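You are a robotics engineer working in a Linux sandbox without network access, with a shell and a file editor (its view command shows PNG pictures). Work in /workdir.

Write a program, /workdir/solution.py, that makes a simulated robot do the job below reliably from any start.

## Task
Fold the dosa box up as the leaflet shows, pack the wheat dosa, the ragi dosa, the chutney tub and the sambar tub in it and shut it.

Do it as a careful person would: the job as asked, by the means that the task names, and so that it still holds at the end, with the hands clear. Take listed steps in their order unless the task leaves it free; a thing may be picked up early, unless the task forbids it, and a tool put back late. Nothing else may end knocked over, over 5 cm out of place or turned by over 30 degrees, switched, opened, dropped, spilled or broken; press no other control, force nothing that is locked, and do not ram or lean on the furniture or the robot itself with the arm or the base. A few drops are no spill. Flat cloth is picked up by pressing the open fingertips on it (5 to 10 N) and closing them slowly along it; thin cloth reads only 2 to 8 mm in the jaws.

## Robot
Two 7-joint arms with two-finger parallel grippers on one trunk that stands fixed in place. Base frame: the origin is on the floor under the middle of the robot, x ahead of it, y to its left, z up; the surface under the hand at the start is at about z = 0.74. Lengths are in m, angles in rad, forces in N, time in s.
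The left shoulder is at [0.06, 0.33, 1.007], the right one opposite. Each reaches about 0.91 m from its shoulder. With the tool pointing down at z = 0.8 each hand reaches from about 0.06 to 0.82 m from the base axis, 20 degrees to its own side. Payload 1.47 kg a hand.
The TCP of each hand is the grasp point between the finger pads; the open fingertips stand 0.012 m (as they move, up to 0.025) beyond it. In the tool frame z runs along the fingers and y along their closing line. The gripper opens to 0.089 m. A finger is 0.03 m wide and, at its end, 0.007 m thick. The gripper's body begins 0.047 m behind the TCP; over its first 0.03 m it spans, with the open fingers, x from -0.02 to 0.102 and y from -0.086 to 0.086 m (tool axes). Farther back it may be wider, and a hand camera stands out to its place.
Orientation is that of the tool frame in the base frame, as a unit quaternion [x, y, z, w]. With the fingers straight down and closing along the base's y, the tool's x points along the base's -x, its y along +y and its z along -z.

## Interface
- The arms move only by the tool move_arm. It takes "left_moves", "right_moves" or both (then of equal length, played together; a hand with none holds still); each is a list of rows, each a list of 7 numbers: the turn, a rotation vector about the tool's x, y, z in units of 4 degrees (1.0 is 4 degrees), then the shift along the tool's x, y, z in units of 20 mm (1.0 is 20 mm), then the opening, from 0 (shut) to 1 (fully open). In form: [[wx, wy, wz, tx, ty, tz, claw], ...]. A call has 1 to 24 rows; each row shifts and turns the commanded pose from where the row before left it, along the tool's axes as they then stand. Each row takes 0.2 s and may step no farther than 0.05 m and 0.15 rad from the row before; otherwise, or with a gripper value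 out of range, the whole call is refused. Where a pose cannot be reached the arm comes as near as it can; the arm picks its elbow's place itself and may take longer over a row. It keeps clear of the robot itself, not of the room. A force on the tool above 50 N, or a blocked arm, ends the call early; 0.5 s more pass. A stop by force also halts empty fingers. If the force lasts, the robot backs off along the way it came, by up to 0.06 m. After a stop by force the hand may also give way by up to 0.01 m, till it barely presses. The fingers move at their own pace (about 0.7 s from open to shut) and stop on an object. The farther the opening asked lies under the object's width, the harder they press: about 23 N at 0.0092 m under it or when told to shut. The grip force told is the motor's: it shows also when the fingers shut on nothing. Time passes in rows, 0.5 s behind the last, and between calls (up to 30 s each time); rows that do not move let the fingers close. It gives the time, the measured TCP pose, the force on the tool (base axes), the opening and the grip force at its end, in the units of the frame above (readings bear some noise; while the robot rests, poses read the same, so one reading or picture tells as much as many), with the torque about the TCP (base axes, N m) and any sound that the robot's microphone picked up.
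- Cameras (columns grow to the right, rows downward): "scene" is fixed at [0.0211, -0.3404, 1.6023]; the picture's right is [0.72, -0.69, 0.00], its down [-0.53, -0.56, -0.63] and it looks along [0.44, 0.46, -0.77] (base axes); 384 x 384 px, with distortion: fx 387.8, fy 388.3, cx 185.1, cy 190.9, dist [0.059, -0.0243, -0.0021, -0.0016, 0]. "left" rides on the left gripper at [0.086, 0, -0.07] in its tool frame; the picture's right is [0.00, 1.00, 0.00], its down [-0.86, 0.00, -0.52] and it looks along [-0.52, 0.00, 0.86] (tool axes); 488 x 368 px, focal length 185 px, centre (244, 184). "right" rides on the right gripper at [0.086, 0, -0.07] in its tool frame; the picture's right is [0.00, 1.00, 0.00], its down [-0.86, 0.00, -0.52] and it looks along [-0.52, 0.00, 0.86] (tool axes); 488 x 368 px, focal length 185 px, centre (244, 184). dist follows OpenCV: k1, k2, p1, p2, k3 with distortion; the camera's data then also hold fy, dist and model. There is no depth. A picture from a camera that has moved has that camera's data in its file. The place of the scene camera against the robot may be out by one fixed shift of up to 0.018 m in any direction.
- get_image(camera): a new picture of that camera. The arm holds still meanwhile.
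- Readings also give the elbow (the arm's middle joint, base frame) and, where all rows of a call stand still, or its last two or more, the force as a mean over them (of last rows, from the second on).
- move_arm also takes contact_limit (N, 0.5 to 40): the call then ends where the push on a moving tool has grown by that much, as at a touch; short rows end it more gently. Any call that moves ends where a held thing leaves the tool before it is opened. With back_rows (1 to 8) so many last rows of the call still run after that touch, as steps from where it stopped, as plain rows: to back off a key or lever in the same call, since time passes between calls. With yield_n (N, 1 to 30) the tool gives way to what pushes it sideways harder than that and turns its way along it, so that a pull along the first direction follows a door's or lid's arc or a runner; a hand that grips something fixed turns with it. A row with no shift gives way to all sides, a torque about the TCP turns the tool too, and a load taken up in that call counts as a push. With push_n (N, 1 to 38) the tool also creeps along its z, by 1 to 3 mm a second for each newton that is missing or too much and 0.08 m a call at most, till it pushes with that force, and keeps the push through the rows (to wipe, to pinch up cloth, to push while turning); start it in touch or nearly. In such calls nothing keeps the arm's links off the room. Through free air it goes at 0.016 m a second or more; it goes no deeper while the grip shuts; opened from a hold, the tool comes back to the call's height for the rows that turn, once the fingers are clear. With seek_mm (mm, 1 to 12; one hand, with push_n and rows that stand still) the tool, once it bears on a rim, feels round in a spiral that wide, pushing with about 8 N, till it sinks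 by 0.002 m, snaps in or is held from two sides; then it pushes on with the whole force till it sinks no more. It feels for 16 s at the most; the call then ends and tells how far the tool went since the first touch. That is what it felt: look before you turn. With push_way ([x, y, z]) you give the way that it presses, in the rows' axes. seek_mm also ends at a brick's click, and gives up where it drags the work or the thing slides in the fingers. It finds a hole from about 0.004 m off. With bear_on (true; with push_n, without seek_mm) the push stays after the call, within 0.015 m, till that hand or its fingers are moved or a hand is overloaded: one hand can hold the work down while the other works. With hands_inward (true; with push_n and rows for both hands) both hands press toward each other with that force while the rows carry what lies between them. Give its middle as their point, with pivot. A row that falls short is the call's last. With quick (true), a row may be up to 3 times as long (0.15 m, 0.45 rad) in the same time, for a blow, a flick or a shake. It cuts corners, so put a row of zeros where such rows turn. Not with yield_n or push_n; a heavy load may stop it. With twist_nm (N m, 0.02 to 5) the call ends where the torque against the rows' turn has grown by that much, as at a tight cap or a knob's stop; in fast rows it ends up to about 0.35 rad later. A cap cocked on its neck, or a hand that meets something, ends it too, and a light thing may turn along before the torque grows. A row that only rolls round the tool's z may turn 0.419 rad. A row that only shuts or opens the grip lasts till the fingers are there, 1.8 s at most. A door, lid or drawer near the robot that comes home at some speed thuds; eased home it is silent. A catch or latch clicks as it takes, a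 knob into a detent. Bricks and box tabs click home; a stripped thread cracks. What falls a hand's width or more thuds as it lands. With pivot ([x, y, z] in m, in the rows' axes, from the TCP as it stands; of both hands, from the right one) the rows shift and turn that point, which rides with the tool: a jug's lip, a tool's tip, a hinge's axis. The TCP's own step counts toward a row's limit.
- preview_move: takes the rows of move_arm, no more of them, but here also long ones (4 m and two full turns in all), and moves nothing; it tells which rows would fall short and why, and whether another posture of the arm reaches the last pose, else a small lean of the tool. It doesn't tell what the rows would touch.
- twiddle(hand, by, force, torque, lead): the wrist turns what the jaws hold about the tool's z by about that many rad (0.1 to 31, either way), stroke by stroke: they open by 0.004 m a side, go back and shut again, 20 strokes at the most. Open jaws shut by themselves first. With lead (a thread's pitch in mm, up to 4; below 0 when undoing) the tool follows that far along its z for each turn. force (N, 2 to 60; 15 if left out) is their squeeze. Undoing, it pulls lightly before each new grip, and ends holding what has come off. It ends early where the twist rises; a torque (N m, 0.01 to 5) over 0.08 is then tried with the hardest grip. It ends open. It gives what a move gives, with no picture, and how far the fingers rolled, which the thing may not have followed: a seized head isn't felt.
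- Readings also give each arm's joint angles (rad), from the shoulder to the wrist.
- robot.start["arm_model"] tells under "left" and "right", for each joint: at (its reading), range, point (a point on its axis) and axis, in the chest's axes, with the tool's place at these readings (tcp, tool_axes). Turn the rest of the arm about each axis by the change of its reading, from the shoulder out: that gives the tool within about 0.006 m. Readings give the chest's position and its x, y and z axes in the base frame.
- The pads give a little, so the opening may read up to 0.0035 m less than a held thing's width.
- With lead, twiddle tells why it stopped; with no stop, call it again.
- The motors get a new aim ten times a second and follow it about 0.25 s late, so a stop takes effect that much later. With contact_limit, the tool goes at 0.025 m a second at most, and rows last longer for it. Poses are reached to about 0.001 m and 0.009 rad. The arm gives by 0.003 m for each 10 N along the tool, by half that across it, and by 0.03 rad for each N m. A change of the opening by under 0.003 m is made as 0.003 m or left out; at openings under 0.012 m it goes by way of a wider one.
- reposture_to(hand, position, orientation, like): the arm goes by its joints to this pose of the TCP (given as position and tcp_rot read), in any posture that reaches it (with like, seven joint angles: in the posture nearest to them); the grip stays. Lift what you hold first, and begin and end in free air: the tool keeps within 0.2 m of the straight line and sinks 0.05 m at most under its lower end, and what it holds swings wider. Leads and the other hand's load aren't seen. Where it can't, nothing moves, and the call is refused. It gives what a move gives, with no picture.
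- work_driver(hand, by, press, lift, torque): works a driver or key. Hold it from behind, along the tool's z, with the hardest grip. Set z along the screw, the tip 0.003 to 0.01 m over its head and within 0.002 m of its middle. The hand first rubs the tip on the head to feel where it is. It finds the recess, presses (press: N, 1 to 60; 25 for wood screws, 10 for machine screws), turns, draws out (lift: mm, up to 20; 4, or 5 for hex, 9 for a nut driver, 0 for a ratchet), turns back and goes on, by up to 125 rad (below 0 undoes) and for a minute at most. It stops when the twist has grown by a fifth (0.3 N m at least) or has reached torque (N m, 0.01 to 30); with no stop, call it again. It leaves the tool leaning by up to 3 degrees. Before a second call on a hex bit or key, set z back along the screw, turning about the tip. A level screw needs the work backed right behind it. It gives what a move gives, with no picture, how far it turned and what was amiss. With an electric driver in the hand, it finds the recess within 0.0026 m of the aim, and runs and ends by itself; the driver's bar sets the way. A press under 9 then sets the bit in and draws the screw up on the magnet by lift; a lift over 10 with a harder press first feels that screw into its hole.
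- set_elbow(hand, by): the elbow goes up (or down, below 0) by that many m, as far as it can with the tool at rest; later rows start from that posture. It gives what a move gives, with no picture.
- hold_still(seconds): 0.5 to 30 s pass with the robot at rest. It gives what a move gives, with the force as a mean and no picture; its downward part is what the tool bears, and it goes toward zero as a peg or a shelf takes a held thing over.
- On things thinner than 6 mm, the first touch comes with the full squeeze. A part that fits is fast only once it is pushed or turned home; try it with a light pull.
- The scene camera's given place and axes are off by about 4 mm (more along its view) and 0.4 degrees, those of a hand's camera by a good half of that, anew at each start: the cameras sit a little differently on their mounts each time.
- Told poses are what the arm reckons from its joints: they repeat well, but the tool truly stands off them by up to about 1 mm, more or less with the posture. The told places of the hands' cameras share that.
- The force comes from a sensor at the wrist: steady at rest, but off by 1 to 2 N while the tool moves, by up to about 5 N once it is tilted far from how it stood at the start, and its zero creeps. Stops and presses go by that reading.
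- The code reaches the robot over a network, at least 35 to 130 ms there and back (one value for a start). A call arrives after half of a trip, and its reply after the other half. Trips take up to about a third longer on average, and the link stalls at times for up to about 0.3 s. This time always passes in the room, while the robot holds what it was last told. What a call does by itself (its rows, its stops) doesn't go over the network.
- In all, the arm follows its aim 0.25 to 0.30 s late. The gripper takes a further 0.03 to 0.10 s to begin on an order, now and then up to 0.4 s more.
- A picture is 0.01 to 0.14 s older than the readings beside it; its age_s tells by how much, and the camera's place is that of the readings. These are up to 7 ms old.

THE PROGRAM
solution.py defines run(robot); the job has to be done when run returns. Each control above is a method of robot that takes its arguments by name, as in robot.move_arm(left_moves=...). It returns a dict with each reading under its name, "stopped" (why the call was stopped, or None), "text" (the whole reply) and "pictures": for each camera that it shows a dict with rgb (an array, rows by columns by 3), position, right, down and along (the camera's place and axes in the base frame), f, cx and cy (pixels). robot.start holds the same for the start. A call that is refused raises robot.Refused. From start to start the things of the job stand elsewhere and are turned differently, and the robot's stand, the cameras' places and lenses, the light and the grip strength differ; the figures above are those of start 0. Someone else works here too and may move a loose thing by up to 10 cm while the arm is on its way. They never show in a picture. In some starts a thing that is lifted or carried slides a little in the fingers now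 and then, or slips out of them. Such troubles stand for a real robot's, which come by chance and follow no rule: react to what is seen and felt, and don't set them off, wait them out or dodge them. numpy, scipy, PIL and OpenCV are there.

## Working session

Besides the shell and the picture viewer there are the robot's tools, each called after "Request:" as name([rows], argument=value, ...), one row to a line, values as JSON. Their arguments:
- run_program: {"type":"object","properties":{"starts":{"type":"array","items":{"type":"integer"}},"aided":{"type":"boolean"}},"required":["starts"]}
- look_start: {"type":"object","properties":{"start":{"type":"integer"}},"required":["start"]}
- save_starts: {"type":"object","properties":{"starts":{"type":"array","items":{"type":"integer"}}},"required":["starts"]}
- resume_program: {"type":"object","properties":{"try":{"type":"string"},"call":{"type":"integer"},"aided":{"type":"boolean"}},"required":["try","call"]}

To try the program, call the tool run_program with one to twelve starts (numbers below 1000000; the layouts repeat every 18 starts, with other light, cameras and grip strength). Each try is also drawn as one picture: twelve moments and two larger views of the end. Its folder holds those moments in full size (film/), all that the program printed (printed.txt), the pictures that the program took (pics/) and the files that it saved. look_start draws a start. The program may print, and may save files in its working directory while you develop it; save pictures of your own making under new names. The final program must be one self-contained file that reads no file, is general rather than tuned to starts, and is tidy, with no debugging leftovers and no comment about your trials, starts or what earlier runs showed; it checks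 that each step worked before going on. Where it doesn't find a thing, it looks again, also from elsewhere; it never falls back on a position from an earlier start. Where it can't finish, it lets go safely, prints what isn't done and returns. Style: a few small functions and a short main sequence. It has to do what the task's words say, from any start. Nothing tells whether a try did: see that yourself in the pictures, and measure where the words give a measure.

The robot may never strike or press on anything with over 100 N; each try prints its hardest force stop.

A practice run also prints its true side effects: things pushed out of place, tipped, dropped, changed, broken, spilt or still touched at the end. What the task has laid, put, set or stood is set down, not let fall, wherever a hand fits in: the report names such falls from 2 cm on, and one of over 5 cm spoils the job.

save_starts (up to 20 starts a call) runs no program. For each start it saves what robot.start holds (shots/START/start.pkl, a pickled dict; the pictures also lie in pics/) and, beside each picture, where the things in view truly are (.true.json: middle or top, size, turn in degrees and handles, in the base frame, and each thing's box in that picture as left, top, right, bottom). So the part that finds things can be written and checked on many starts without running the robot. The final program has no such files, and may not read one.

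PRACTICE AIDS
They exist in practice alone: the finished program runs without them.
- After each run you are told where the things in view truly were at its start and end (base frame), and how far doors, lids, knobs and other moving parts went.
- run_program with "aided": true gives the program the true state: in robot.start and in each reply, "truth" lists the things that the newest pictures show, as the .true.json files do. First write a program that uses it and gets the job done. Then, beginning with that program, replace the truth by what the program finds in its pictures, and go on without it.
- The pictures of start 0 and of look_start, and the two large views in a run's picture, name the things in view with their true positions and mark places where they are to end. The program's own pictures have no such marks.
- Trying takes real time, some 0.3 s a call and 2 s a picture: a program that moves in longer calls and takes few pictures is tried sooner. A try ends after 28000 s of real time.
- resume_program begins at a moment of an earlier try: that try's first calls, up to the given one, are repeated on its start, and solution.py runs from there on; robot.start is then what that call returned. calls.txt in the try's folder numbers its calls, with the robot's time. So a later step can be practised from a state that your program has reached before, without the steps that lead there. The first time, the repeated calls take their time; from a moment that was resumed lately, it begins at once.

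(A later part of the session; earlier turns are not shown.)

Request:
run_program(starts=[255,264,269,274,275,278,279,281,284,288,307,277], aided=true)

```text
start 255: the program ran to its end; ended at 840 s after 449 calls; force stops 0; side effects: none; picture: runs/070_start255/film.png
truly, at the start (base frame, m): dosa box middle [0.475, 0.211, 0.741], turned -91.0 degrees; wheat dosa middle [0.352, -0.209, 0.765], turned -15.0 degrees; dosa box inside top [0.476, 0.211, 0.743], turned -91.0 degrees; ragi dosa middle [0.374, -0.143, 0.765], turned -20.0 degrees; chutney tub middle [0.359, -0.039, 0.767], turned -18.0 degrees; sambar tub middle [0.445, -0.067, 0.767], turned -18.0 degrees; parts board middle [0.381, -0.12, 0.745], turned -18.0 degrees; dosa box front wall middle [0.364, 0.212, 0.741], turned to -0.0 degrees (shut 90.0, open 0.0); dosa box wall top middle [0.337, 0.212, 0.741], turned to -0.0 degrees (shut 90.0, open 0.0); dosa box inner wall middle [0.31, 0.212, 0.741], turned to -0.0 degrees (shut 90.0, open 0.0); dosa box right front ear middle [0.361, 0.086, 0.741], turned to -0.0 degrees (shut 90.0, open 0.0); dosa box right side middle [0.473, 0.085, 0.741], turned to 0.0 degrees (shut 90.0, open 0.0); dosa box left front ear middle [0.364, 0.337, 0.741], turned to -0.0 degrees (shut 90.0, open 0.0); dosa box left side middle [0.476, 0.336, 0.741], turned to 0.0 degrees (shut 90.0, open 0.0); dosa box back wall middle [0.585, 0.209, 0.741], turned to -0.0 degrees (shut 90.0, open 0.0); dosa box right back ear middle [0.583, 0.084, 0.741], turned to 0.0 degrees (shut 90.0, open 0.0)
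truly, at the end (base frame, m): dosa box wall top middle [0.302, 0.156, 0.79], turned to 89.3 degrees (shut 90.0, open 0.0); dosa box lid middle [0.384, 0.194, 0.788], turned to 92.6 degrees (shut 90.0, open 0.0); dosa box lid flap middle [0.309, 0.16, 0.767], turned to 87.2 degrees (shut 90.0, open 0.0); dosa box inner wall middle [0.305, 0.158, 0.766], turned to 89.9 degrees (shut 90.0, open 0.0); dosa box front wall middle [0.299, 0.155, 0.766], turned to 89.4 degrees (shut 90.0, open 0.0); dosa box left lid wing middle [0.34, 0.281, 0.77], turned to 90.2 degrees (shut 90.0, open 0.0); dosa box left side middle [0.335, 0.284, 0.766], turned to 90.4 degrees (shut 90.0, open 0.0); dosa box right side middle [0.421, 0.099, 0.766], turned to 89.3 degrees (shut 90.0, open 0.0); dosa box back wall middle [0.457, 0.228, 0.766], turned to 88.3 degrees (shut 90.0, open 0.0); parts board middle [0.381, -0.12, 0.745], turned -18.0 degrees
truly, parts that move: dosa box front wall turns from 90 (shut) to 0 (open) degrees: -0 at the start, -0 to 90.6 on the way, 89.4 at the end; dosa box wall top turns from 90 (shut) to 0 (open) degrees: -0 at the start, -0 to 97.7 on the way, 89.3 at the end; dosa box inner wall turns from 90 (shut) to 0 (open) degrees: -0 at the start, -0 to 109.7 on the way, 89.9 at the end; dosa box right front ear turns from 90 (shut) to 0 (open) degrees: -0 at the start, -31.1 to 147.8 on the way, 89.6 at the end; dosa box right side turns from 90 (shut) to 0 (open) degrees: 0 at the start, 0 to 147.4 on the way, 89.3 at the end; dosa box left front ear turns from 90 (shut) to 0 (open) degrees: -0 at the start, -28.8 to 146.3 on the way, 89.6 at the end; dosa box left side turns from 90 (shut) to 0 (open) degrees: 0 at the start, 0 to 147 on the way, 90.4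 at the end; dosa box back wall turns from 90 (shut) to 0 (open) degrees: -0 at the start, -0.3 to 90.5 on the way, 88.3 at the end
== finished (#449 t840) mounts [array([ 1. ,  0.4, -0.6, -0.4, -2.6, -2.2]), array([ 0.7,  1. , -1.3, -0.9, -2.2,  2.3])]

start 264: the program ran to its end; ended at 853 s after 451 calls; force stops 0; side effects: none; picture: runs/070_start264/film.png
truly, at the start (base frame, m): dosa box middle [0.474, 0.199, 0.741], turned -93.0 degrees; wheat dosa middle [0.427, -0.056, 0.765], turned -155.0 degrees; dosa box inside top [0.475, 0.199, 0.743], turned -93.0 degrees; ragi dosa middle [0.452, -0.121, 0.765], turned -160.0 degrees; chutney tub middle [0.529, -0.191, 0.767], turned -158.0 degrees; sambar tub middle [0.445, -0.225, 0.767], turned -158.0 degrees; dosa box front wall middle [0.363, 0.204, 0.741], turned to -0.0 degrees (shut 90.0, open 0.0); dosa box wall top middle [0.336, 0.205, 0.741], turned to -0.0 degrees (shut 90.0, open 0.0); dosa box inner wall middle [0.309, 0.207, 0.741], turned to -0.0 degrees (shut 90.0, open 0.0); dosa box left front ear middle [0.367, 0.33, 0.741], turned to -0.0 degrees (shut 90.0, open 0.0); dosa box left side middle [0.479, 0.325, 0.741], turned to 0.0 degrees (shut 90.0, open 0.0); dosa box right front ear middle [0.356, 0.079, 0.741], turned to -0.0 degrees (shut 90.0, open 0.0); parts board middle [0.461, -0.143, 0.745], turned -158.0 degrees; dosa box right side middle [0.468, 0.074, 0.741], turned to 0.0 degrees (shut 90.0, open 0.0); dosa box back wall middle [0.584, 0.194, 0.741], turned to -0.0 degrees (shut 90.0, open 0.0); dosa box left back ear middle [0.589, 0.32, 0.741], turned to 0.0 degrees (shut 90.0, open 0.0)
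truly, at the end (base frame, m): dosa box wall top middle [0.262, 0.105, 0.79], turned to 89.9 degrees (shut 90.0, open 0.0); dosa box lid middle [0.35, 0.127, 0.789], turned to 92.7 degrees (shut 90.0, open 0.0); dosa box lid flap middle [0.27, 0.107, 0.768], turned to 87.1 degrees (shut 90.0, open 0.0); dosa box inner wall middle [0.266, 0.106, 0.766], turned to 89.2 degrees (shut 90.0, open 0.0); dosa box front wall middle [0.259, 0.105, 0.766], turned to 89.4 degrees (shut 90.0, open 0.0); dosa box left lid wing middle [0.323, 0.221, 0.77], turned to 89.1 degrees (shut 90.0, open 0.0); dosa box right lid wing middle [0.37, 0.032, 0.77], turned to 89.4 degrees (shut 90.0, open 0.0); dosa box left side middle [0.318, 0.225, 0.766], turned to 89.3 degrees (shut 90.0, open 0.0); dosa box right side middle [0.368, 0.027, 0.766], turned to 89.9 degrees (shut 90.0, open 0.0); dosa box back wall middle [0.428, 0.147, 0.766], turned to 87.9 degrees (shut 90.0, open 0.0); parts board middle [0.461, -0.143, 0.745], turned -158.0 degrees
truly, parts that move: dosa box front wall turns from 90 (shut) to 0 (open) degrees: -0 at the start, -0 to 90.6 on the way, 89.4 at the end; dosa box wall top turns from 90 (shut) to 0 (open) degrees: -0 at the start, -0 to 97.7 on the way, 89.9 at the end; dosa box inner wall turns from 90 (shut) to 0 (open) degrees: -0 at the start, -0 to 109.9 on the way, 89.2 at the end; dosa box left front ear turns from 90 (shut) to 0 (open) degrees: -0 at the start, -34.7 to 150.9 on the way, 89.6 at the end; dosa box left side turns from 90 (shut) to 0 (open) degrees: 0 at the start, 0 to 148.3 on the way, 89.3 at the end; dosa box right front ear turns from 90 (shut) to 0 (open) degrees: -0 at the start, -38.9 to 146.9 on the way, 89.6 at the end; dosa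 box right side turns from 90 (shut) to 0 (open) degrees: 0 at the start, 0 to 149.3 on the way, 89.9 at the end; dosa box back wall turns from 90 (shut) to 0 (open) degrees: -0 at the start, -0.3 to 90.5 on the way, 87.9 at the end
== finished (#451 t853) mounts [array([-0.8,  0.4, -2.8,  0.8, -0.4, -0.7]), array([ 5.8,  0.6,  1.2, -2.3,  5.4,  1.2])]

start 269: the program ran to its end; ended at 846 s after 452 calls; force stops 0; side effects: none; picture: runs/070_start269/film.png
truly, at the start (base frame, m): dosa box middle [0.52, 0.2, 0.741], turned -118.0 degrees; wheat dosa middle [0.395, -0.221, 0.765], turned -34.0 degrees; dosa box inside top [0.521, 0.199, 0.743], turned -118.0 degrees; ragi dosa middle [0.437, -0.165, 0.765], turned -39.0 degrees; chutney tub middle [0.458, -0.063, 0.767], turned -37.0 degrees; sambar tub middle [0.53, -0.118, 0.767], turned -37.0 degrees; parts board middle [0.452, -0.146, 0.745], turned -37.0 degrees; dosa box front wall middle [0.421, 0.252, 0.741], turned to -0.0 degrees (shut 90.0, open 0.0); dosa box right front ear middle [0.362, 0.141, 0.741], turned to -0.0 degrees (shut 90.0, open 0.0); dosa box wall top middle [0.397, 0.264, 0.741], turned to -0.0 degrees (shut 90.0, open 0.0); dosa box right side middle [0.461, 0.089, 0.741], turned to 0.0 degrees (shut 90.0, open 0.0); dosa box inner wall middle [0.373, 0.277, 0.741], turned to -0.0 degrees (shut 90.0, open 0.0); dosa box left front ear middle [0.478, 0.364, 0.741], turned to -0.0 degrees (shut 90.0, open 0.0); dosa box back wall middle [0.618, 0.149, 0.741], turned to -0.0 degrees (shut 90.0, open 0.0); dosa box right back ear middle [0.559, 0.038, 0.741], turned to 0.0 degrees (shut 90.0, open 0.0); dosa box left side middle [0.578, 0.312, 0.741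], turned to 0.0 degrees (shut 90.0, open 0.0)
truly, at the end (base frame, m): dosa box wall top middle [0.287, 0.156, 0.789], turned to 91.3 degrees (shut 90.0, open 0.0); dosa box lid middle [0.371, 0.19, 0.789], turned to 92.9 degrees (shut 90.0, open 0.0); dosa box lid flap middle [0.295, 0.159, 0.769], turned to 86.7 degrees (shut 90.0, open 0.0); dosa box inner wall middle [0.29, 0.158, 0.766], turned to 87.9 degrees (shut 90.0, open 0.0); dosa box front wall middle [0.284, 0.155, 0.766], turned to 89.4 degrees (shut 90.0, open 0.0); dosa box left lid wing middle [0.332, 0.279, 0.77], turned to 89.1 degrees (shut 90.0, open 0.0); dosa box left side middle [0.327, 0.282, 0.766], turned to 89.3 degrees (shut 90.0, open 0.0); dosa box right side middle [0.402, 0.093, 0.766], turned to 90.2 degrees (shut 90.0, open 0.0); dosa box back wall middle [0.446, 0.22, 0.766], turned to 87.4 degrees (shut 90.0, open 0.0); parts board middle [0.452, -0.146, 0.745], turned -37.0 degrees
truly, parts that move: dosa box front wall turns from 90 (shut) to 0 (open) degrees: -0 at the start, -0 to 90.6 on the way, 89.4 at the end; dosa box right front ear turns from 90 (shut) to 0 (open) degrees: -0 at the start, -41 to 152.9 on the way, 89.6 at the end; dosa box wall top turns from 90 (shut) to 0 (open) degrees: -0 at the start, -0 to 97.9 on the way, 91.3 at the end; dosa box right side turns from 90 (shut) to 0 (open) degrees: 0 at the start, 0 to 149.8 on the way, 90.2 at the end; dosa box inner wall turns from 90 (shut) to 0 (open) degrees: -0 at the start, -0 to 109.2 on the way, 87.9 at the end; dosa box left front ear turns from 90 (shut) to 0 (open) degrees: -0 at the start, -27.9 to 148.6 on the way, 89.6 at the end; dosa box back wall turns from 90 (shut) to 0 (open) degrees: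 -0 at the start, -0.1 to 90.5 on the way, 87.4 at the end; dosa box right back ear turns from 90 (shut) to 0 (open) degrees: 0 at the start, -41 to 147.7 on the way, 89.4 at the end
== finished (#452 t845) mounts [array([ 0.7,  1.5,  2. , -3.7,  3.1, -0.7]), array([ 0.1, -0.9,  2.8,  1.9,  3.3, -4.2])]

start 274: the program ran to its end; ended at 884 s after 485 calls; force stops 0; side effects: none; picture: runs/070_start274/film.png
truly, at the start (base frame, m): dosa box middle [0.547, 0.225, 0.741], turned -103.0 degrees; wheat dosa middle [0.571, -0.08, 0.765], turned 157.0 degrees; dosa box inside top [0.549, 0.225, 0.743], turned -103.0 degrees; ragi dosa middle [0.54, -0.143, 0.765], turned 152.0 degrees; chutney tub middle [0.54, -0.247, 0.767], turned 154.0 degrees; sambar tub middle [0.459, -0.208, 0.767], turned 154.0 degrees; parts board middle [0.53, -0.165, 0.745], turned 154.0 degrees; dosa box left side middle [0.576, 0.348, 0.741], turned to 0.0 degrees (shut 90.0, open 0.0); dosa box left back ear middle [0.683, 0.322, 0.741], turned to 0.0 degrees (shut 90.0, open 0.0); dosa box left front ear middle [0.466, 0.373, 0.741], turned to -0.0 degrees (shut 90.0, open 0.0); dosa box back wall middle [0.655, 0.2, 0.741], turned to -0.0 degrees (shut 90.0, open 0.0); dosa box front wall middle [0.439, 0.251, 0.741], turned to -0.0 degrees (shut 90.0, open 0.0); dosa box wall top middle [0.412, 0.257, 0.741], turned to -0.0 degrees (shut 90.0, open 0.0); dosa box inner wall middle [0.386, 0.263, 0.741], turned to -0.0 degrees (shut 90.0, open 0.0); dosa box right side middle [0.518, 0.103, 0.741], turned to 0.0 degrees (shut 90.0, open 0.0); dosa box left lid wing middle [0.787, 0.288, 0.741], turned to 0.0 degrees (shut 90.0, open 0.0)
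truly, at the end (base frame, m): dosa box wall top middle [0.269, 0.125, 0.79], turned to 89.9 degrees (shut 90.0, open 0.0); dosa box lid middle [0.356, 0.15, 0.788], turned to 93.5 degrees (shut 90.0, open 0.0); dosa box lid flap middle [0.277, 0.128, 0.767], turned to 86.2 degrees (shut 90.0, open 0.0); dosa box inner wall middle [0.273, 0.126, 0.766], turned to 89.2 degrees (shut 90.0, open 0.0); dosa box front wall middle [0.266, 0.124, 0.766], turned to 89.4 degrees (shut 90.0, open 0.0); dosa box left lid wing middle [0.327, 0.243, 0.769], turned to 89.0 degrees (shut 90.0, open 0.0); dosa box right lid wing middle [0.38, 0.056, 0.769], turned to 89.8 degrees (shut 90.0, open 0.0); dosa box left side middle [0.322, 0.246, 0.766], turned to 89.4 degrees (shut 90.0, open 0.0); dosa box right side middle [0.377, 0.05, 0.766], turned to 90.0 degrees (shut 90.0, open 0.0); dosa box back wall middle [0.434, 0.172, 0.766], turned to 87.5 degrees (shut 90.0, open 0.0); parts board middle [0.53, -0.165, 0.745], turned 154.0 degrees
truly, parts that move: dosa box left side turns from 90 (shut) to 0 (open) degrees: 0 at the start, 0 to 147.2 on the way, 89.4 at the end; dosa box left back ear turns from 90 (shut) to 0 (open) degrees: 0 at the start, -29.7 to 146.2 on the way, 89.4 at the end; dosa box left front ear turns from 90 (shut) to 0 (open) degrees: -0 at the start, -29.7 to 150.3 on the way, 89.6 at the end; dosa box back wall turns from 90 (shut) to 0 (open) degrees: -0 at the start, -0.4 to 90.5 on the way, 87.5 at the end; dosa box front wall turns from 90 (shut) to 0 (open) degrees: -0 at the start, -0 to 90.7 on the way, 89.4 at the end; dosa box wall top turns from 90 (shut) to 0 (open) degrees: -0 at the start, -0 to 97.5 on the way, 89.9 at the end; dosa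 box inner wall turns from 90 (shut) to 0 (open) degrees: -0 at the start, -0 to 109.6 on the way, 89.2 at the end; dosa box right side turns from 90 (shut) to 0 (open) degrees: 0 at the start, 0 to 149.5 on the way, 90 at the end
Trying again: stopped in row 14 (right hand): the held thing left the tool; the commanded 
== finished (#485 t884) mounts [array([ 1.4,  1.3, -3.2, -0.5,  1.2,  2.5]), array([-3.1,  2.5, -2.8,  2.4,  1.5, -2.5])]

start 275: the program ran to its end; ended at 831 s after 446 calls; force stops 0; side effects: none; picture: runs/070_start275/film.png
truly, at the start (base frame, m): dosa box middle [0.544, 0.163, 0.741], turned -84.0 degrees; wheat dosa middle [0.429, -0.054, 0.765], turned -171.0 degrees; dosa box inside top [0.545, 0.163, 0.743], turned -84.0 degrees; ragi dosa middle [0.435, -0.124, 0.765], turned -176.0 degrees; chutney tub middle [0.489, -0.213, 0.767], turned -174.0 degrees; sambar tub middle [0.4, -0.221, 0.767], turned -174.0 degrees; dosa box front wall middle [0.434, 0.151, 0.741], turned to -0.0 degrees (shut 90.0, open 0.0); dosa box wall top middle [0.406, 0.148, 0.741], turned to -0.0 degrees (shut 90.0, open 0.0); parts board middle [0.438, -0.147, 0.745], turned -174.0 degrees; dosa box inner wall middle [0.38, 0.146, 0.741], turned to -0.0 degrees (shut 90.0, open 0.0); dosa box right front ear middle [0.445, 0.026, 0.741], turned to -0.0 degrees (shut 90.0, open 0.0); dosa box right side middle [0.557, 0.038, 0.741], turned to 0.0 degrees (shut 90.0, open 0.0); dosa box left front ear middle [0.419, 0.276, 0.741], turned to -0.0 degrees (shut 90.0, open 0.0); dosa box left side middle [0.531, 0.288, 0.741], turned to 0.0 degrees (shut 90.0, open 0.0); dosa box back wall middle [0.654, 0.174, 0.741], turned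 to -0.0 degrees (shut 90.0, open 0.0); dosa box right back ear middle [0.666, 0.049, 0.741], turned to 0.0 degrees (shut 90.0, open 0.0)
truly, at the end (base frame, m): dosa box wall top middle [0.264, 0.112, 0.79], turned to 88.5 degrees (shut 90.0, open 0.0); dosa box lid middle [0.352, 0.132, 0.789], turned to 92.4 degrees (shut 90.0, open 0.0); dosa box lid flap middle [0.272, 0.114, 0.769], turned to 87.3 degrees (shut 90.0, open 0.0); dosa box inner wall middle [0.268, 0.113, 0.766], turned to 90.6 degrees (shut 90.0, open 0.0); dosa box front wall middle [0.261, 0.111, 0.766], turned to 89.4 degrees (shut 90.0, open 0.0); dosa box left lid wing middle [0.327, 0.226, 0.771], turned to 88.5 degrees (shut 90.0, open 0.0); dosa box right lid wing middle [0.371, 0.037, 0.771], turned to 89.5 degrees (shut 90.0, open 0.0); dosa box left side middle [0.323, 0.23, 0.766], turned to 89.2 degrees (shut 90.0, open 0.0); dosa box right side middle [0.368, 0.032, 0.766], turned to 90.2 degrees (shut 90.0, open 0.0); dosa box back wall middle [0.431, 0.15, 0.766], turned to 87.8 degrees (shut 90.0, open 0.0); parts board middle [0.438, -0.147, 0.745], turned -174.0 degrees
truly, parts that move: dosa box front wall turns from 90 (shut) to 0 (open) degrees: -0 at the start, -0 to 90.6 on the way, 89.4 at the end; dosa box wall top turns from 90 (shut) to 0 (open) degrees: -0 at the start, -0 to 97.4 on the way, 88.5 at the end; dosa box inner wall turns from 90 (shut) to 0 (open) degrees: -0 at the start, -0 to 109.7 on the way, 90.6 at the end; dosa box right front ear turns from 90 (shut) to 0 (open) degrees: -0 at the start, -36 to 144.9 on the way, 89.6 at the end; dosa box right side turns from 90 (shut) to 0 (open) degrees: 0 at the start, 0 to 148.6 on the way, 90.2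 at the end; dosa box left front ear turns from 90 (shut) to 0 (open) degrees: -0 at the start, -31.1 to 151.9 on the way, 89.6 at the end; dosa box left side turns from 90 (shut) to 0 (open) degrees: 0 at the start, 0 to 147.5 on the way, 89.2 at the end; dosa box back wall turns from 90 (shut) to 0 (open) degrees: -0 at the start, -0.2 to 90.5 on the way, 87.8 at the end
== finished (#446 t831) mounts [array([ 1.4,  2. , -2.9,  1.9,  1.2,  3.1]), array([ 2.2,  2.2, -0.7, -4. , -0.5, -6.4])]

start 278: the program ran to its end; ended at 881 s after 482 calls; force stops 0; side effects: none; picture: runs/070_start278/film.png
truly, at the start (base frame, m): dosa box middle [0.388, 0.205, 0.741], turned -97.0 degrees; wheat dosa middle [0.36, -0.097, 0.765], turned -105.0 degrees; dosa box inside top [0.389, 0.204, 0.743], turned -97.0 degrees; ragi dosa middle [0.427, -0.118, 0.765], turned -110.0 degrees; chutney tub middle [0.53, -0.104, 0.767], turned -108.0 degrees; sambar tub middle [0.502, -0.19, 0.767], turned -108.0 degrees; dosa box back wall middle [0.498, 0.191, 0.741], turned to -0.0 degrees (shut 90.0, open 0.0); parts board middle [0.449, -0.126, 0.745], turned -108.0 degrees; dosa box right back ear middle [0.481, 0.066, 0.741], turned to 0.0 degrees (shut 90.0, open 0.0); dosa box right side middle [0.372, 0.08, 0.741], turned to 0.0 degrees (shut 90.0, open 0.0); dosa box lid middle [0.602, 0.178, 0.741], turned to 0.0 degrees (shut 90.0, open 0.0); dosa box right lid wing middle [0.591, 0.063, 0.741], turned to 0.0 degrees (shut 90.0, open 0.0); dosa box front wall middle [0.278, 0.218, 0.741], turned to -0.0 degrees (shut 90.0, open 0.0); dosa box right front ear middle [0.261, 0.094, 0.741], turned to -0.0 degrees (shut 90.0, open 0.0); dosa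 box left back ear middle [0.513, 0.315, 0.741], turned to 0.0 degrees (shut 90.0, open 0.0); dosa box left side middle [0.403, 0.329, 0.741], turned to 0.0 degrees (shut 90.0, open 0.0)
truly, at the end (base frame, m): dosa box wall top middle [0.284, 0.145, 0.79], turned to 89.7 degrees (shut 90.0, open 0.0); dosa box lid middle [0.369, 0.177, 0.789], turned to 93.1 degrees (shut 90.0, open 0.0); dosa box lid flap middle [0.292, 0.148, 0.768], turned to 86.5 degrees (shut 90.0, open 0.0); dosa box inner wall middle [0.288, 0.147, 0.766], turned to 89.5 degrees (shut 90.0, open 0.0); dosa box front wall middle [0.281, 0.144, 0.766], turned to 89.4 degrees (shut 90.0, open 0.0); dosa box left lid wing middle [0.333, 0.267, 0.77], turned to 90.2 degrees (shut 90.0, open 0.0); dosa box left side middle [0.328, 0.27, 0.766], turned to 89.3 degrees (shut 90.0, open 0.0); dosa box right side middle [0.398, 0.079, 0.766], turned to 90.0 degrees (shut 90.0, open 0.0); dosa box back wall middle [0.445, 0.204, 0.766], turned to 87.4 degrees (shut 90.0, open 0.0); parts board middle [0.449, -0.126, 0.745], turned -108.0 degrees
truly, parts that move: dosa box back wall turns from 90 (shut) to 0 (open) degrees: -0 at the start, -0.3 to 90.5 on the way, 87.4 at the end; dosa box right back ear turns from 90 (shut) to 0 (open) degrees: 0 at the start, -37 to 149.1 on the way, 89.4 at the end; dosa box right side turns from 90 (shut) to 0 (open) degrees: 0 at the start, 0 to 148.8 on the way, 90 at the end; dosa box lid turns from 90 (shut) to 0 (open) degrees: 0 at the start, -1.2 to 93.1 on the way, 93.1 at the end; dosa box right lid wing turns from 90 (shut) to 0 (open) degrees: 0 at the start, 0 to 148.6 on the way, 87.9 at the end; dosa box front wall turns from 90 (shut) to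 0 (open) degrees: -0 at the start, -0 to 90.6 on the way, 89.4 at the end; dosa box right front ear turns from 90 (shut) to 0 (open) degrees: -0 at the start, -37.1 to 145.6 on the way, 89.6 at the end; dosa box left back ear turns from 90 (shut) to 0 (open) degrees: 0 at the start, -32.1 to 146.4 on the way, 89.4 at the end
Trying again: stopped in row 10 (right hand): the held thing left the tool; the commanded 
== finished (#482 t881) mounts [array([ 0.9,  2.6,  1.8,  3. ,  0.6, -0.9]), array([ 2.1,  0.1, -2.3,  4.8,  4.3, -4.9])]

start 279: the program ran to its end; ended at 903 s after 479 calls; force stops 0; side effects: none; picture: runs/070_start279/film.png
truly, at the start (base frame, m): dosa box middle [0.432, 0.204, 0.741], turned -92.0 degrees; wheat dosa middle [0.488, -0.228, 0.765], turned 17.0 degrees; dosa box inside top [0.434, 0.204, 0.743], turned -92.0 degrees; ragi dosa middle [0.472, -0.16, 0.765], turned 12.0 degrees; chutney tub middle [0.406, -0.08, 0.767], turned 14.0 degrees; sambar tub middle [0.493, -0.058, 0.767], turned 14.0 degrees; parts board middle [0.466, -0.137, 0.745], turned 14.0 degrees; dosa box back wall middle [0.543, 0.2, 0.741], turned to -0.0 degrees (shut 90.0, open 0.0); dosa box left side middle [0.436, 0.329, 0.741], turned to 0.0 degrees (shut 90.0, open 0.0); dosa box front wall middle [0.321, 0.207, 0.741], turned to -0.0 degrees (shut 90.0, open 0.0); dosa box left back ear middle [0.546, 0.325, 0.741], turned to 0.0 degrees (shut 90.0, open 0.0); dosa box right side middle [0.428, 0.078, 0.741], turned to 0.0 degrees (shut 90.0, open 0.0); dosa box wall top middle [0.294, 0.208, 0.741], turned to -0.0 degrees (shut 90.0, open 0.0); dosa box left front ear middle [0.324, 0.333, 0.741], turned to -0.0 degrees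 (shut 90.0, open 0.0); dosa box right back ear middle [0.538, 0.075, 0.741], turned to 0.0 degrees (shut 90.0, open 0.0); dosa box inner wall middle [0.267, 0.209, 0.741], turned to -0.0 degrees (shut 90.0, open 0.0)
truly, at the end (base frame, m): dosa box wall top middle [0.27, 0.119, 0.789], turned to 91.1 degrees (shut 90.0, open 0.0); dosa box lid middle [0.357, 0.144, 0.788], turned to 93.4 degrees (shut 90.0, open 0.0); dosa box lid flap middle [0.278, 0.121, 0.767], turned to 86.3 degrees (shut 90.0, open 0.0); dosa box inner wall middle [0.274, 0.12, 0.766], turned to 88.1 degrees (shut 90.0, open 0.0); dosa box front wall middle [0.267, 0.118, 0.766], turned to 89.4 degrees (shut 90.0, open 0.0); dosa box left lid wing middle [0.328, 0.237, 0.77], turned to 88.7 degrees (shut 90.0, open 0.0); dosa box right lid wing middle [0.381, 0.049, 0.77], turned to 89.4 degrees (shut 90.0, open 0.0); dosa box left side middle [0.323, 0.24, 0.766], turned to 89.3 degrees (shut 90.0, open 0.0); dosa box right side middle [0.378, 0.044, 0.766], turned to 89.9 degrees (shut 90.0, open 0.0); dosa box back wall middle [0.435, 0.166, 0.766], turned to 87.5 degrees (shut 90.0, open 0.0); parts board middle [0.466, -0.137, 0.745], turned 14.0 degrees
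truly, parts that move: dosa box back wall turns from 90 (shut) to 0 (open) degrees: -0 at the start, -0.2 to 90.5 on the way, 87.5 at the end; dosa box left side turns from 90 (shut) to 0 (open) degrees: 0 at the start, 0 to 146.8 on the way, 89.3 at the end; dosa box front wall turns from 90 (shut) to 0 (open) degrees: -0 at the start, -0 to 90.6 on the way, 89.4 at the end; dosa box left back ear turns from 90 (shut) to 0 (open) degrees: 0 at the start, -28 to 145.6 on the way, 89.4 at the end; dosa box right side turns from 90 (shut) to 0 (open) degrees: 0 at the start, 0 to 148.8 on the way, 89.9 at the end; dosa box wall top turns from 90 (shut) to 0 (open) degrees: -0 at the start, -0 to 98.2 on the way, 91.1 at the end; dosa box left front ear turns from 90 (shut) to 0 (open) degrees: -0 at the start, -28.1 to 148.7 on the way, 89.6 at the end; dosa box right back ear turns from 90 (shut) to 0 (open) degrees: 0 at the start, -36.8 to 143.1 on the way, 89.4 at the end
Trying again: the fingers came down on something
== finished (#479 t902) mounts [array([ 2. ,  1.1, -0.2, -0.6,  2. , -5.7]), array([-4.1,  4.2, -0.4,  3.7, -5.2, -2.5])]

start 281: the program ran to its end; ended at 811 s after 441 calls; force stops 0; side effects: none; picture: runs/070_start281/film.png
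truly, at the start (base frame, m): dosa box middle [0.494, 0.176, 0.741], turned -88.0 degrees; wheat dosa middle [0.429, -0.22, 0.765], turned -13.0 degrees; dosa box inside top [0.495, 0.176, 0.743], turned -88.0 degrees; ragi dosa middle [0.448, -0.153, 0.765], turned -18.0 degrees; chutney tub middle [0.431, -0.05, 0.767], turned -16.0 degrees; sambar tub middle [0.518, -0.075, 0.767], turned -16.0 degrees; dosa box left side middle [0.49, 0.301, 0.741], turned to 0.0 degrees (shut 90.0, open 0.0); parts board middle [0.455, -0.13, 0.745], turned -16.0 degrees; dosa box left front ear middle [0.377, 0.298, 0.741], turned to -0.0 degrees (shut 90.0, open 0.0); dosa box front wall middle [0.383, 0.172, 0.741], turned to -0.0 degrees (shut 90.0, open 0.0); dosa box wall top middle [0.356, 0.171, 0.741], turned to -0.0 degrees (shut 90.0, open 0.0); dosa box left back ear middle [0.6, 0.305, 0.741], turned to 0.0 degrees (shut 90.0, open 0.0); dosa box back wall middle [0.604, 0.179, 0.741], turned to -0.0 degrees (shut 90.0, open 0.0); dosa box inner wall middle [0.329, 0.171, 0.741], turned to -0.0 degrees (shut 90.0, open 0.0); dosa box right side middle [0.498, 0.05, 0.741], turned to 0.0 degrees (shut 90.0, open 0.0); dosa box right front ear middle [0.385, 0.047, 0.741], turned to -0.0 degrees (shut 90.0, open 0.0)
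truly, at the end (base frame, m): dosa box wall top middle [0.276, 0.147, 0.79], turned to 89.2 degrees (shut 90.0, open 0.0); dosa box lid middle [0.36, 0.178, 0.789], turned to 92.3 degrees (shut 90.0, open 0.0); dosa box lid flap middle [0.283, 0.15, 0.768], turned to 87.5 degrees (shut 90.0, open 0.0); dosa box inner wall middle [0.279, 0.148, 0.766], turned to 90.0 degrees (shut 90.0, open 0.0); dosa box front wall middle [0.273, 0.146, 0.766], turned to 89.4 degrees (shut 90.0, open 0.0); dosa box left lid wing middle [0.324, 0.268, 0.77], turned to 90.2 degrees (shut 90.0, open 0.0); dosa box right lid wing middle [0.391, 0.086, 0.77], turned to 88.0 degrees (shut 90.0, open 0.0); dosa box left side middle [0.319, 0.272, 0.766], turned to 89.2 degrees (shut 90.0, open 0.0); dosa box right side middle [0.389, 0.081, 0.766], turned to 90.1 degrees (shut 90.0, open 0.0); dosa box back wall middle [0.436, 0.207, 0.766], turned to 88.2 degrees (shut 90.0, open 0.0); parts board middle [0.455, -0.13, 0.745], turned -16.0 degrees
truly, parts that move: dosa box left side turns from 90 (shut) to 0 (open) degrees: 0 at the start, 0 to 148.4 on the way, 89.2 at the end; dosa box left front ear turns from 90 (shut) to 0 (open) degrees: -0 at the start, -35.5 to 150.4 on the way, 89.6 at the end; dosa box front wall turns from 90 (shut) to 0 (open) degrees: -0 at the start, -0 to 90.6 on the way, 89.4 at the end; dosa box wall top turns from 90 (shut) to 0 (open) degrees: -0 at the start, -0 to 97.5 on the way, 89.2 at the end; dosa box left back ear turns from 90 (shut) to 0 (open) degrees: 0 at the start, -35.4 to 144.7 on the way, 89.4 at the end; dosa box back wall turns from 90 (shut) to 0 (open) degrees: -0 at the start, -0.2 to 90.5 on the way, 88.2 at the end; dosa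 box inner wall turns from 90 (shut) to 0 (open) degrees: -0 at the start, -0 to 108.8 on the way, 90 at the end; dosa box right side turns from 90 (shut) to 0 (open) degrees: 0 at the start, 0 to 147.1 on the way, 90.1 at the end
== finished (#441 t811) mounts [array([ 3.7,  0.2, -1.4, -0.1,  7.9, -3.7]), array([ 2. ,  0.5, -3.8, -1. ,  3.7,  1.2])]

start 284: the program ran to its end; ended at 847 s after 455 calls; force stops 0; side effects: none; picture: runs/070_start284/film.png
truly, at the start (base frame, m): dosa box middle [0.436, 0.01, 0.741], turned -85.0 degrees; wheat dosa middle [0.512, -0.367, 0.765], turned 51.0 degrees; dosa box inside top [0.438, 0.011, 0.743], turned -85.0 degrees; ragi dosa middle [0.46, -0.319, 0.765], turned 46.0 degrees; chutney tub middle [0.361, -0.289, 0.767], turned 48.0 degrees; sambar tub middle [0.421, -0.223, 0.767], turned 48.0 degrees; dosa box back wall middle [0.547, 0.019, 0.741], turned to -0.0 degrees (shut 90.0, open 0.0); dosa box right back ear middle [0.556, -0.106, 0.741], turned to 0.0 degrees (shut 90.0, open 0.0); dosa box right side middle [0.446, -0.115, 0.741], turned to 0.0 degrees (shut 90.0, open 0.0); dosa box lid middle [0.652, 0.028, 0.741], turned to 0.0 degrees (shut 90.0, open 0.0); parts board middle [0.443, -0.303, 0.745], turned 48.0 degrees; dosa box right lid wing middle [0.664, -0.087, 0.741], turned to 0.0 degrees (shut 90.0, open 0.0); dosa box left back ear middle [0.536, 0.144, 0.741], turned to 0.0 degrees (shut 90.0, open 0.0); dosa box left side middle [0.426, 0.136, 0.741], turned to 0.0 degrees (shut 90.0, open 0.0); dosa box front wall middle [0.326, 0.002, 0.741], turned to -0.0 degrees (shut 90.0, open 0.0); dosa box left lid wing middle [0.646, 0.143, 0.741], turned to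 0.0 degrees (shut 90.0, open 0.0)
truly, at the end (base frame, m): dosa box inside top [0.429, 0.107, 0.743], turned -133.0 degrees; dosa box back wall middle [0.492, 0.048, 0.766], turned to 87.4 degrees (shut 90.0, open 0.0); dosa box lid middle [0.433, 0.104, 0.788], turned to 93.8 degrees (shut 90.0, open 0.0); dosa box right lid wing middle [0.364, 0.035, 0.769], turned to 88.7 degrees (shut 90.0, open 0.0); dosa box left lid wing middle [0.498, 0.176, 0.769], turned to 90.3 degrees (shut 90.0, open 0.0); parts board middle [0.443, -0.303, 0.745], turned 48.0 degrees; dosa box right side middle [0.358, 0.035, 0.766], turned to 89.7 degrees (shut 90.0, open 0.0); dosa box left side middle [0.498, 0.182, 0.766], turned to 89.7 degrees (shut 90.0, open 0.0); dosa box wall top middle [0.367, 0.166, 0.79], turned to 89.3 degrees (shut 90.0, open 0.0); dosa box front wall middle [0.365, 0.168, 0.766], turned to 89.4 degrees (shut 90.0, open 0.0); dosa box inner wall middle [0.37, 0.163, 0.766], turned to 89.9 degrees (shut 90.0, open 0.0); dosa box leaflet middle [0.694, 0.471, 0.873], turned -96.0 degrees
truly, parts that move: dosa box back wall turns from 90 (shut) to 0 (open) degrees: -0 at the start, -0.4 to 90.5 on the way, 87.4 at the end; dosa box right back ear turns from 90 (shut) to 0 (open) degrees: 0 at the start, -40.7 to 145.3 on the way, 89.4 at the end; dosa box right side turns from 90 (shut) to 0 (open) degrees: 0 at the start, 0 to 149.7 on the way, 89.7 at the end; dosa box lid turns from 90 (shut) to 0 (open) degrees: 0 at the start, -1 to 93.8 on the way, 93.8 at the end; dosa box right lid wing turns from 90 (shut) to 0 (open) degrees: 0 at the start, 0 to 149.9 on the way, 88.7 at the end; dosa box left back ear turns from 90 (shut) to 0 (open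) degrees: 0 at the start, -32.2 to 147.2 on the way, 89.4 at the end; dosa box left side turns from 90 (shut) to 0 (open) degrees: 0 at the start, 0 to 147.6 on the way, 89.7 at the end; dosa box front wall turns from 90 (shut) to 0 (open) degrees: -0 at the start, -0 to 90.6 on the way, 89.4 at the end
== finished (#455 t846) mounts [array([ 0.9, -1.2,  2.8,  1.1, -6.5, -0.1]), array([-1.5,  3. ,  1.8,  0.2,  2.1,  3.7])]

start 288: the program ran to its end; ended at 825 s after 451 calls; force stops 0; side effects: none; picture: runs/070_start288/film.png
truly, at the start (base frame, m): dosa box middle [0.447, 0.21, 0.741], turned -105.0 degrees; wheat dosa middle [0.412, -0.051, 0.765], turned -161.0 degrees; dosa box inside top [0.448, 0.209, 0.743], turned -105.0 degrees; ragi dosa middle [0.431, -0.118, 0.765], turned -166.0 degrees; chutney tub middle [0.501, -0.195, 0.767], turned -164.0 degrees; sambar tub middle [0.414, -0.221, 0.767], turned -164.0 degrees; dosa box right side middle [0.414, 0.088, 0.741], turned to 0.0 degrees (shut 90.0, open 0.0); dosa box back wall middle [0.554, 0.181, 0.741], turned to -0.0 degrees (shut 90.0, open 0.0); dosa box right back ear middle [0.521, 0.06, 0.741], turned to 0.0 degrees (shut 90.0, open 0.0); dosa box front wall middle [0.34, 0.238, 0.741], turned to -0.0 degrees (shut 90.0, open 0.0); dosa box right front ear middle [0.306, 0.118, 0.741], turned to -0.0 degrees (shut 90.0, open 0.0); dosa box wall top middle [0.313, 0.245, 0.741], turned to -0.0 degrees (shut 90.0, open 0.0); dosa box inner wall middle [0.287, 0.252, 0.741], turned to -0.0 degrees (shut 90.0, open 0.0); parts board middle [0.438, -0.141, 0.745], turned -164.0 degrees; dosa box left side middle [0.479, 0.331, 0.741], turned to 0.0 degrees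 (shut 90.0, open 0.0); dosa box left back ear middle [0.586, 0.302, 0.741], turned to 0.0 degrees (shut 90.0, open 0.0)
truly, at the end (base frame, m): dosa box wall top middle [0.259, 0.114, 0.79], turned to 89.4 degrees (shut 90.0, open 0.0); dosa box lid middle [0.347, 0.134, 0.788], turned to 92.4 degrees (shut 90.0, open 0.0); dosa box lid flap middle [0.267, 0.116, 0.768], turned to 87.5 degrees (shut 90.0, open 0.0); dosa box inner wall middle [0.263, 0.115, 0.766], turned to 89.8 degrees (shut 90.0, open 0.0); dosa box front wall middle [0.256, 0.113, 0.766], turned to 89.4 degrees (shut 90.0, open 0.0); dosa box left lid wing middle [0.323, 0.228, 0.77], turned to 89.3 degrees (shut 90.0, open 0.0); dosa box right lid wing middle [0.365, 0.038, 0.77], turned to 89.8 degrees (shut 90.0, open 0.0); dosa box left side middle [0.319, 0.232, 0.766], turned to 89.3 degrees (shut 90.0, open 0.0); dosa box right side middle [0.363, 0.033, 0.766], turned to 89.8 degrees (shut 90.0, open 0.0); dosa box back wall middle [0.426, 0.151, 0.766], turned to 88.4 degrees (shut 90.0, open 0.0); parts board middle [0.438, -0.141, 0.745], turned -164.0 degrees
truly, parts that move: dosa box right side turns from 90 (shut) to 0 (open) degrees: 0 at the start, 0 to 148.9 on the way, 89.8 at the end; dosa box back wall turns from 90 (shut) to 0 (open) degrees: -0 at the start, -0.2 to 90.5 on the way, 88.4 at the end; dosa box right back ear turns from 90 (shut) to 0 (open) degrees: 0 at the start, -37.5 to 144.5 on the way, 89.5 at the end; dosa box front wall turns from 90 (shut) to 0 (open) degrees: -0 at the start, -0 to 90.6 on the way, 89.4 at the end; dosa box right front ear turns from 90 (shut) to 0 (open) degrees: -0 at the start, -37.6 to 144.9 on the way, 89.6 at the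 end; dosa box wall top turns from 90 (shut) to 0 (open) degrees: -0 at the start, -0 to 97.5 on the way, 89.4 at the end; dosa box inner wall turns from 90 (shut) to 0 (open) degrees: -0 at the start, -0 to 109.9 on the way, 89.8 at the end; dosa box left side turns from 90 (shut) to 0 (open) degrees: 0 at the start, 0 to 147.1 on the way, 89.3 at the end
== finished (#451 t825) mounts [array([ 2. ,  1.6,  6.8,  1.1, -1.8, -4.7]), array([ 0.4,  1.8, -1.4, -2.3,  2. ,  0.3])]

start 307: the program ran to its end; ended at 952 s after 496 calls; force stops 0; side effects: none; picture: runs/070_start307/film.png
truly, at the start (base frame, m): dosa box middle [0.571, 0.182, 0.741], turned 8.0 degrees; wheat dosa middle [0.756, -0.179, 0.765], turned 103.0 degrees; dosa box inside top [0.571, 0.184, 0.743], turned 8.0 degrees; ragi dosa middle [0.688, -0.191, 0.765], turned 98.0 degrees; chutney tub middle [0.603, -0.252, 0.767], turned 100.0 degrees; sambar tub middle [0.587, -0.164, 0.767], turned 100.0 degrees; dosa box left side middle [0.447, 0.165, 0.741], turned to 0.0 degrees (shut 90.0, open 0.0); dosa box left front ear middle [0.463, 0.053, 0.741], turned to -0.0 degrees (shut 90.0, open 0.0); dosa box left back ear middle [0.432, 0.274, 0.741], turned to 0.0 degrees (shut 90.0, open 0.0); dosa box front wall middle [0.587, 0.072, 0.741], turned to -0.0 degrees (shut 90.0, open 0.0); dosa box wall top middle [0.59, 0.045, 0.741], turned to -0.0 degrees (shut 90.0, open 0.0); dosa box inner wall middle [0.594, 0.019, 0.741], turned to -0.0 degrees (shut 90.0, open 0.0); dosa box back wall middle [0.556, 0.292, 0.741], turned to -0.0 degrees (shut 90.0, open 0.0); dosa box left lid wing middle [0.426, 0.383, 0.741], turned to 0.0 degrees (shut 90.0, open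 0.0); dosa box right side middle [0.696, 0.2, 0.741], turned to 0.0 degrees (shut 90.0, open 0.0); dosa box right front ear middle [0.711, 0.088, 0.741], turned to -0.0 degrees (shut 90.0, open 0.0)
truly, at the end (base frame, m): dosa box wall top middle [0.54, -0.022, 0.79], turned to 89.3 degrees (shut 90.0, open 0.0); dosa box lid middle [0.541, 0.068, 0.789], turned to 92.8 degrees (shut 90.0, open 0.0); dosa box lid flap middle [0.54, -0.014, 0.769], turned to 86.8 degrees (shut 90.0, open 0.0); dosa box inner wall middle [0.54, -0.019, 0.766], turned to 89.8 degrees (shut 90.0, open 0.0); dosa box front wall middle [0.54, -0.026, 0.766], turned to 89.4 degrees (shut 90.0, open 0.0); dosa box left lid wing middle [0.443, 0.066, 0.771], turned to 88.1 degrees (shut 90.0, open 0.0); dosa box left side middle [0.439, 0.062, 0.766], turned to 89.9 degrees (shut 90.0, open 0.0); dosa box right side middle [0.642, 0.06, 0.766], turned to 89.2 degrees (shut 90.0, open 0.0); dosa box back wall middle [0.541, 0.149, 0.766], turned to 87.4 degrees (shut 90.0, open 0.0); parts board middle [0.664, -0.196, 0.745], turned 100.0 degrees
truly, parts that move: dosa box left side turns from 90 (shut) to 0 (open) degrees: 0 at the start, 0 to 149.9 on the way, 89.9 at the end; dosa box left front ear turns from 90 (shut) to 0 (open) degrees: -0 at the start, -41.3 to 142.8 on the way, 89.6 at the end; dosa box left back ear turns from 90 (shut) to 0 (open) degrees: 0 at the start, -41.2 to 148.5 on the way, 89.4 at the end; dosa box front wall turns from 90 (shut) to 0 (open) degrees: -0 at the start, -0 to 90.6 on the way, 89.4 at the end; dosa box wall top turns from 90 (shut) to 0 (open) degrees: -0 at the start, -0 to 98.2 on the way, 89.3 at the end; dosa box inner wall turns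 from 90 (shut) to 0 (open) degrees: -0 at the start, -0 to 109.7 on the way, 89.8 at the end; dosa box back wall turns from 90 (shut) to 0 (open) degrees: -0 at the start, -0.2 to 90.5 on the way, 87.4 at the end; dosa box left lid wing turns from 90 (shut) to 0 (open) degrees: 0 at the start, 0 to 148.8 on the way, 88.1 at the end
== finished (#496 t952) mounts [array([ 2.3,  1.2, -2.7,  4.1, -0.8,  3.4]), array([ 1.7, -0. ,  0.2,  0.5, -2.5, -0.3])]

start 277: the program ran to its end; ended at 879 s after 465 calls; force stops 0; side effects: none; picture: runs/070_start277/film.png
truly, at the start (base frame, m): dosa box middle [0.484, 0.212, 0.741], turned -122.0 degrees; wheat dosa middle [0.472, -0.066, 0.765], turned -165.0 degrees; dosa box inside top [0.486, 0.211, 0.743], turned -122.0 degrees; ragi dosa middle [0.486, -0.134, 0.765], turned -170.0 degrees; chutney tub middle [0.55, -0.217, 0.767], turned -168.0 degrees; sambar tub middle [0.461, -0.235, 0.767], turned -168.0 degrees; parts board middle [0.491, -0.158, 0.745], turned -168.0 degrees; dosa box front wall middle [0.39, 0.27, 0.741], turned to -0.0 degrees (shut 90.0, open 0.0); dosa box wall top middle [0.367, 0.285, 0.741], turned to -0.0 degrees (shut 90.0, open 0.0); dosa box right front ear middle [0.323, 0.164, 0.741], turned to -0.0 degrees (shut 90.0, open 0.0); dosa box right side middle [0.418, 0.105, 0.741], turned to 0.0 degrees (shut 90.0, open 0.0); dosa box inner wall middle [0.344, 0.299, 0.741], turned to -0.0 degrees (shut 90.0, open 0.0); dosa box left front ear middle [0.455, 0.378, 0.741], turned to -0.0 degrees (shut 90.0, open 0.0); dosa box back wall middle [0.578, 0.154, 0.741], turned to -0.0 degrees (shut 90.0, open 0.0); dosa box left side middle [0.55, 0.319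, 0.741], turned to 0.0 degrees (shut 90.0, open 0.0); dosa box right back ear middle [0.512, 0.047, 0.741], turned to 0.0 degrees (shut 90.0, open 0.0)
truly, at the end (base frame, m): dosa box inside top [0.389, 0.17, 0.743], turned -63.0 degrees; dosa box wall top middle [0.314, 0.131, 0.79], turned to 90.5 degrees (shut 90.0, open 0.0); dosa box lid middle [0.394, 0.173, 0.788], turned to 93.6 degrees (shut 90.0, open 0.0); dosa box lid flap middle [0.321, 0.135, 0.767], turned to 86.1 degrees (shut 90.0, open 0.0); dosa box front wall middle [0.311, 0.129, 0.766], turned to 89.4 degrees (shut 90.0, open 0.0); dosa box left lid wing middle [0.347, 0.258, 0.769], turned to 88.4 degrees (shut 90.0, open 0.0); dosa box left side middle [0.341, 0.26, 0.766], turned to 89.8 degrees (shut 90.0, open 0.0); dosa box right side middle [0.435, 0.079, 0.766], turned to 89.7 degrees (shut 90.0, open 0.0); parts board middle [0.491, -0.158, 0.745], turned -168.0 degrees
truly, parts that move: dosa box front wall turns from 90 (shut) to 0 (open) degrees: -0 at the start, -0 to 90.6 on the way, 89.4 at the end; dosa box wall top turns from 90 (shut) to 0 (open) degrees: -0 at the start, -0 to 97.6 on the way, 90.5 at the end; dosa box right front ear turns from 90 (shut) to 0 (open) degrees: -0 at the start, -30.6 to 146.1 on the way, 89.6 at the end; dosa box right side turns from 90 (shut) to 0 (open) degrees: 0 at the start, 0 to 147.4 on the way, 89.7 at the end; dosa box inner wall turns from 90 (shut) to 0 (open) degrees: -0 at the start, -0 to 109.4 on the way, 88.7 at the end; dosa box left front ear turns from 90 (shut) to 0 (open) degrees: -0 at the start, -28.8 to 141.5 on the way, 89.6 at the end; dosa box back wall turns from 90 (shut) to 0 (open) degrees: -0 at the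 start, -0.2 to 90.5 on the way, 87.4 at the end; dosa box left side turns from 90 (shut) to 0 (open) degrees: 0 at the start, 0 to 147 on the way, 89.8 at the end
== finished (#465 t879) mounts [array([ 1.7, -0.5,  0.9, -0.6, -4.3,  0.9]), array([ 0.7, -0.2, -3.4,  0.8, -2.5,  0.1])]
```

```bash
cd /workdir && ls && ls src && wc -l src/*.py && cat build.py && ./build.py final && awk 'length>120' solution.py | wc -l && wc -l solution.py && python -m pyflakes solution.py 2>/dev/null | head
```

```text
build.py
dev
pics
runs
shots
solution.py
src
start0
a_core.py
b_box.py
c_see.py
d_plan.py
e_moves.py
g_job.py
z_dev.py
  243 src/a_core.py
  101 src/b_box.py
  351 src/c_see.py
  195 src/d_plan.py
  600 src/e_moves.py
  319 src/g_job.py
  191 src/z_dev.py
 2000 total
#!/usr/bin/env python
"""build.py final | build.py [cheat] [verbose] [last=K] [from=RUN:K]"""
import sys,glob,pickle,zlib,base64
a=sys.argv[1:]; kv=dict(x.split('=') for x in a if '=' in x)
s=''.join(open(f).read() for f in sorted(glob.glob('/workdir/src/[a-m]_*.py')))
if 'final' not in a:
    state,first=None,0
    if 'from' in kv:
        r,first=kv['from'].split(':'); first=int(first)
        d=glob.glob(f'/workdir/runs/{r}' if '_' in r else f'/workdir/runs/{r}_*')[0]
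        st=pickle.load(open(glob.glob(d+'/**/log.pkl',recursive=True)[0],'rb'))['states'][first]
        if 'at' in kv:
            k,n=map(int,kv['at'].split(':')); LL=pickle.load(open(d+'/log.pkl','rb'))
            st={**st,'box':LL['log'][k]['post'],'n':n}
        state=base64.b64encode(zlib.compress(pickle.dumps(st))).decode(); print('resume',d.split('/')[-1],'call',st['n'])
    s+=f"\n\nCHEAT, VERBOSE, FIRST, LAST = {'cheat' in a}, {'verbose' in a}, {first}, {kv.get('last',99)}\nSTATE = {state!r}\n"+open('/workdir/src/z_dev.py').read()
if 'script' in kv: s+='\n\n'+open(kv['script']).read()
open('/workdir/solution.py','w').write(s)
compile(s,'solution.py','exec')
0
1809 solution.py
```

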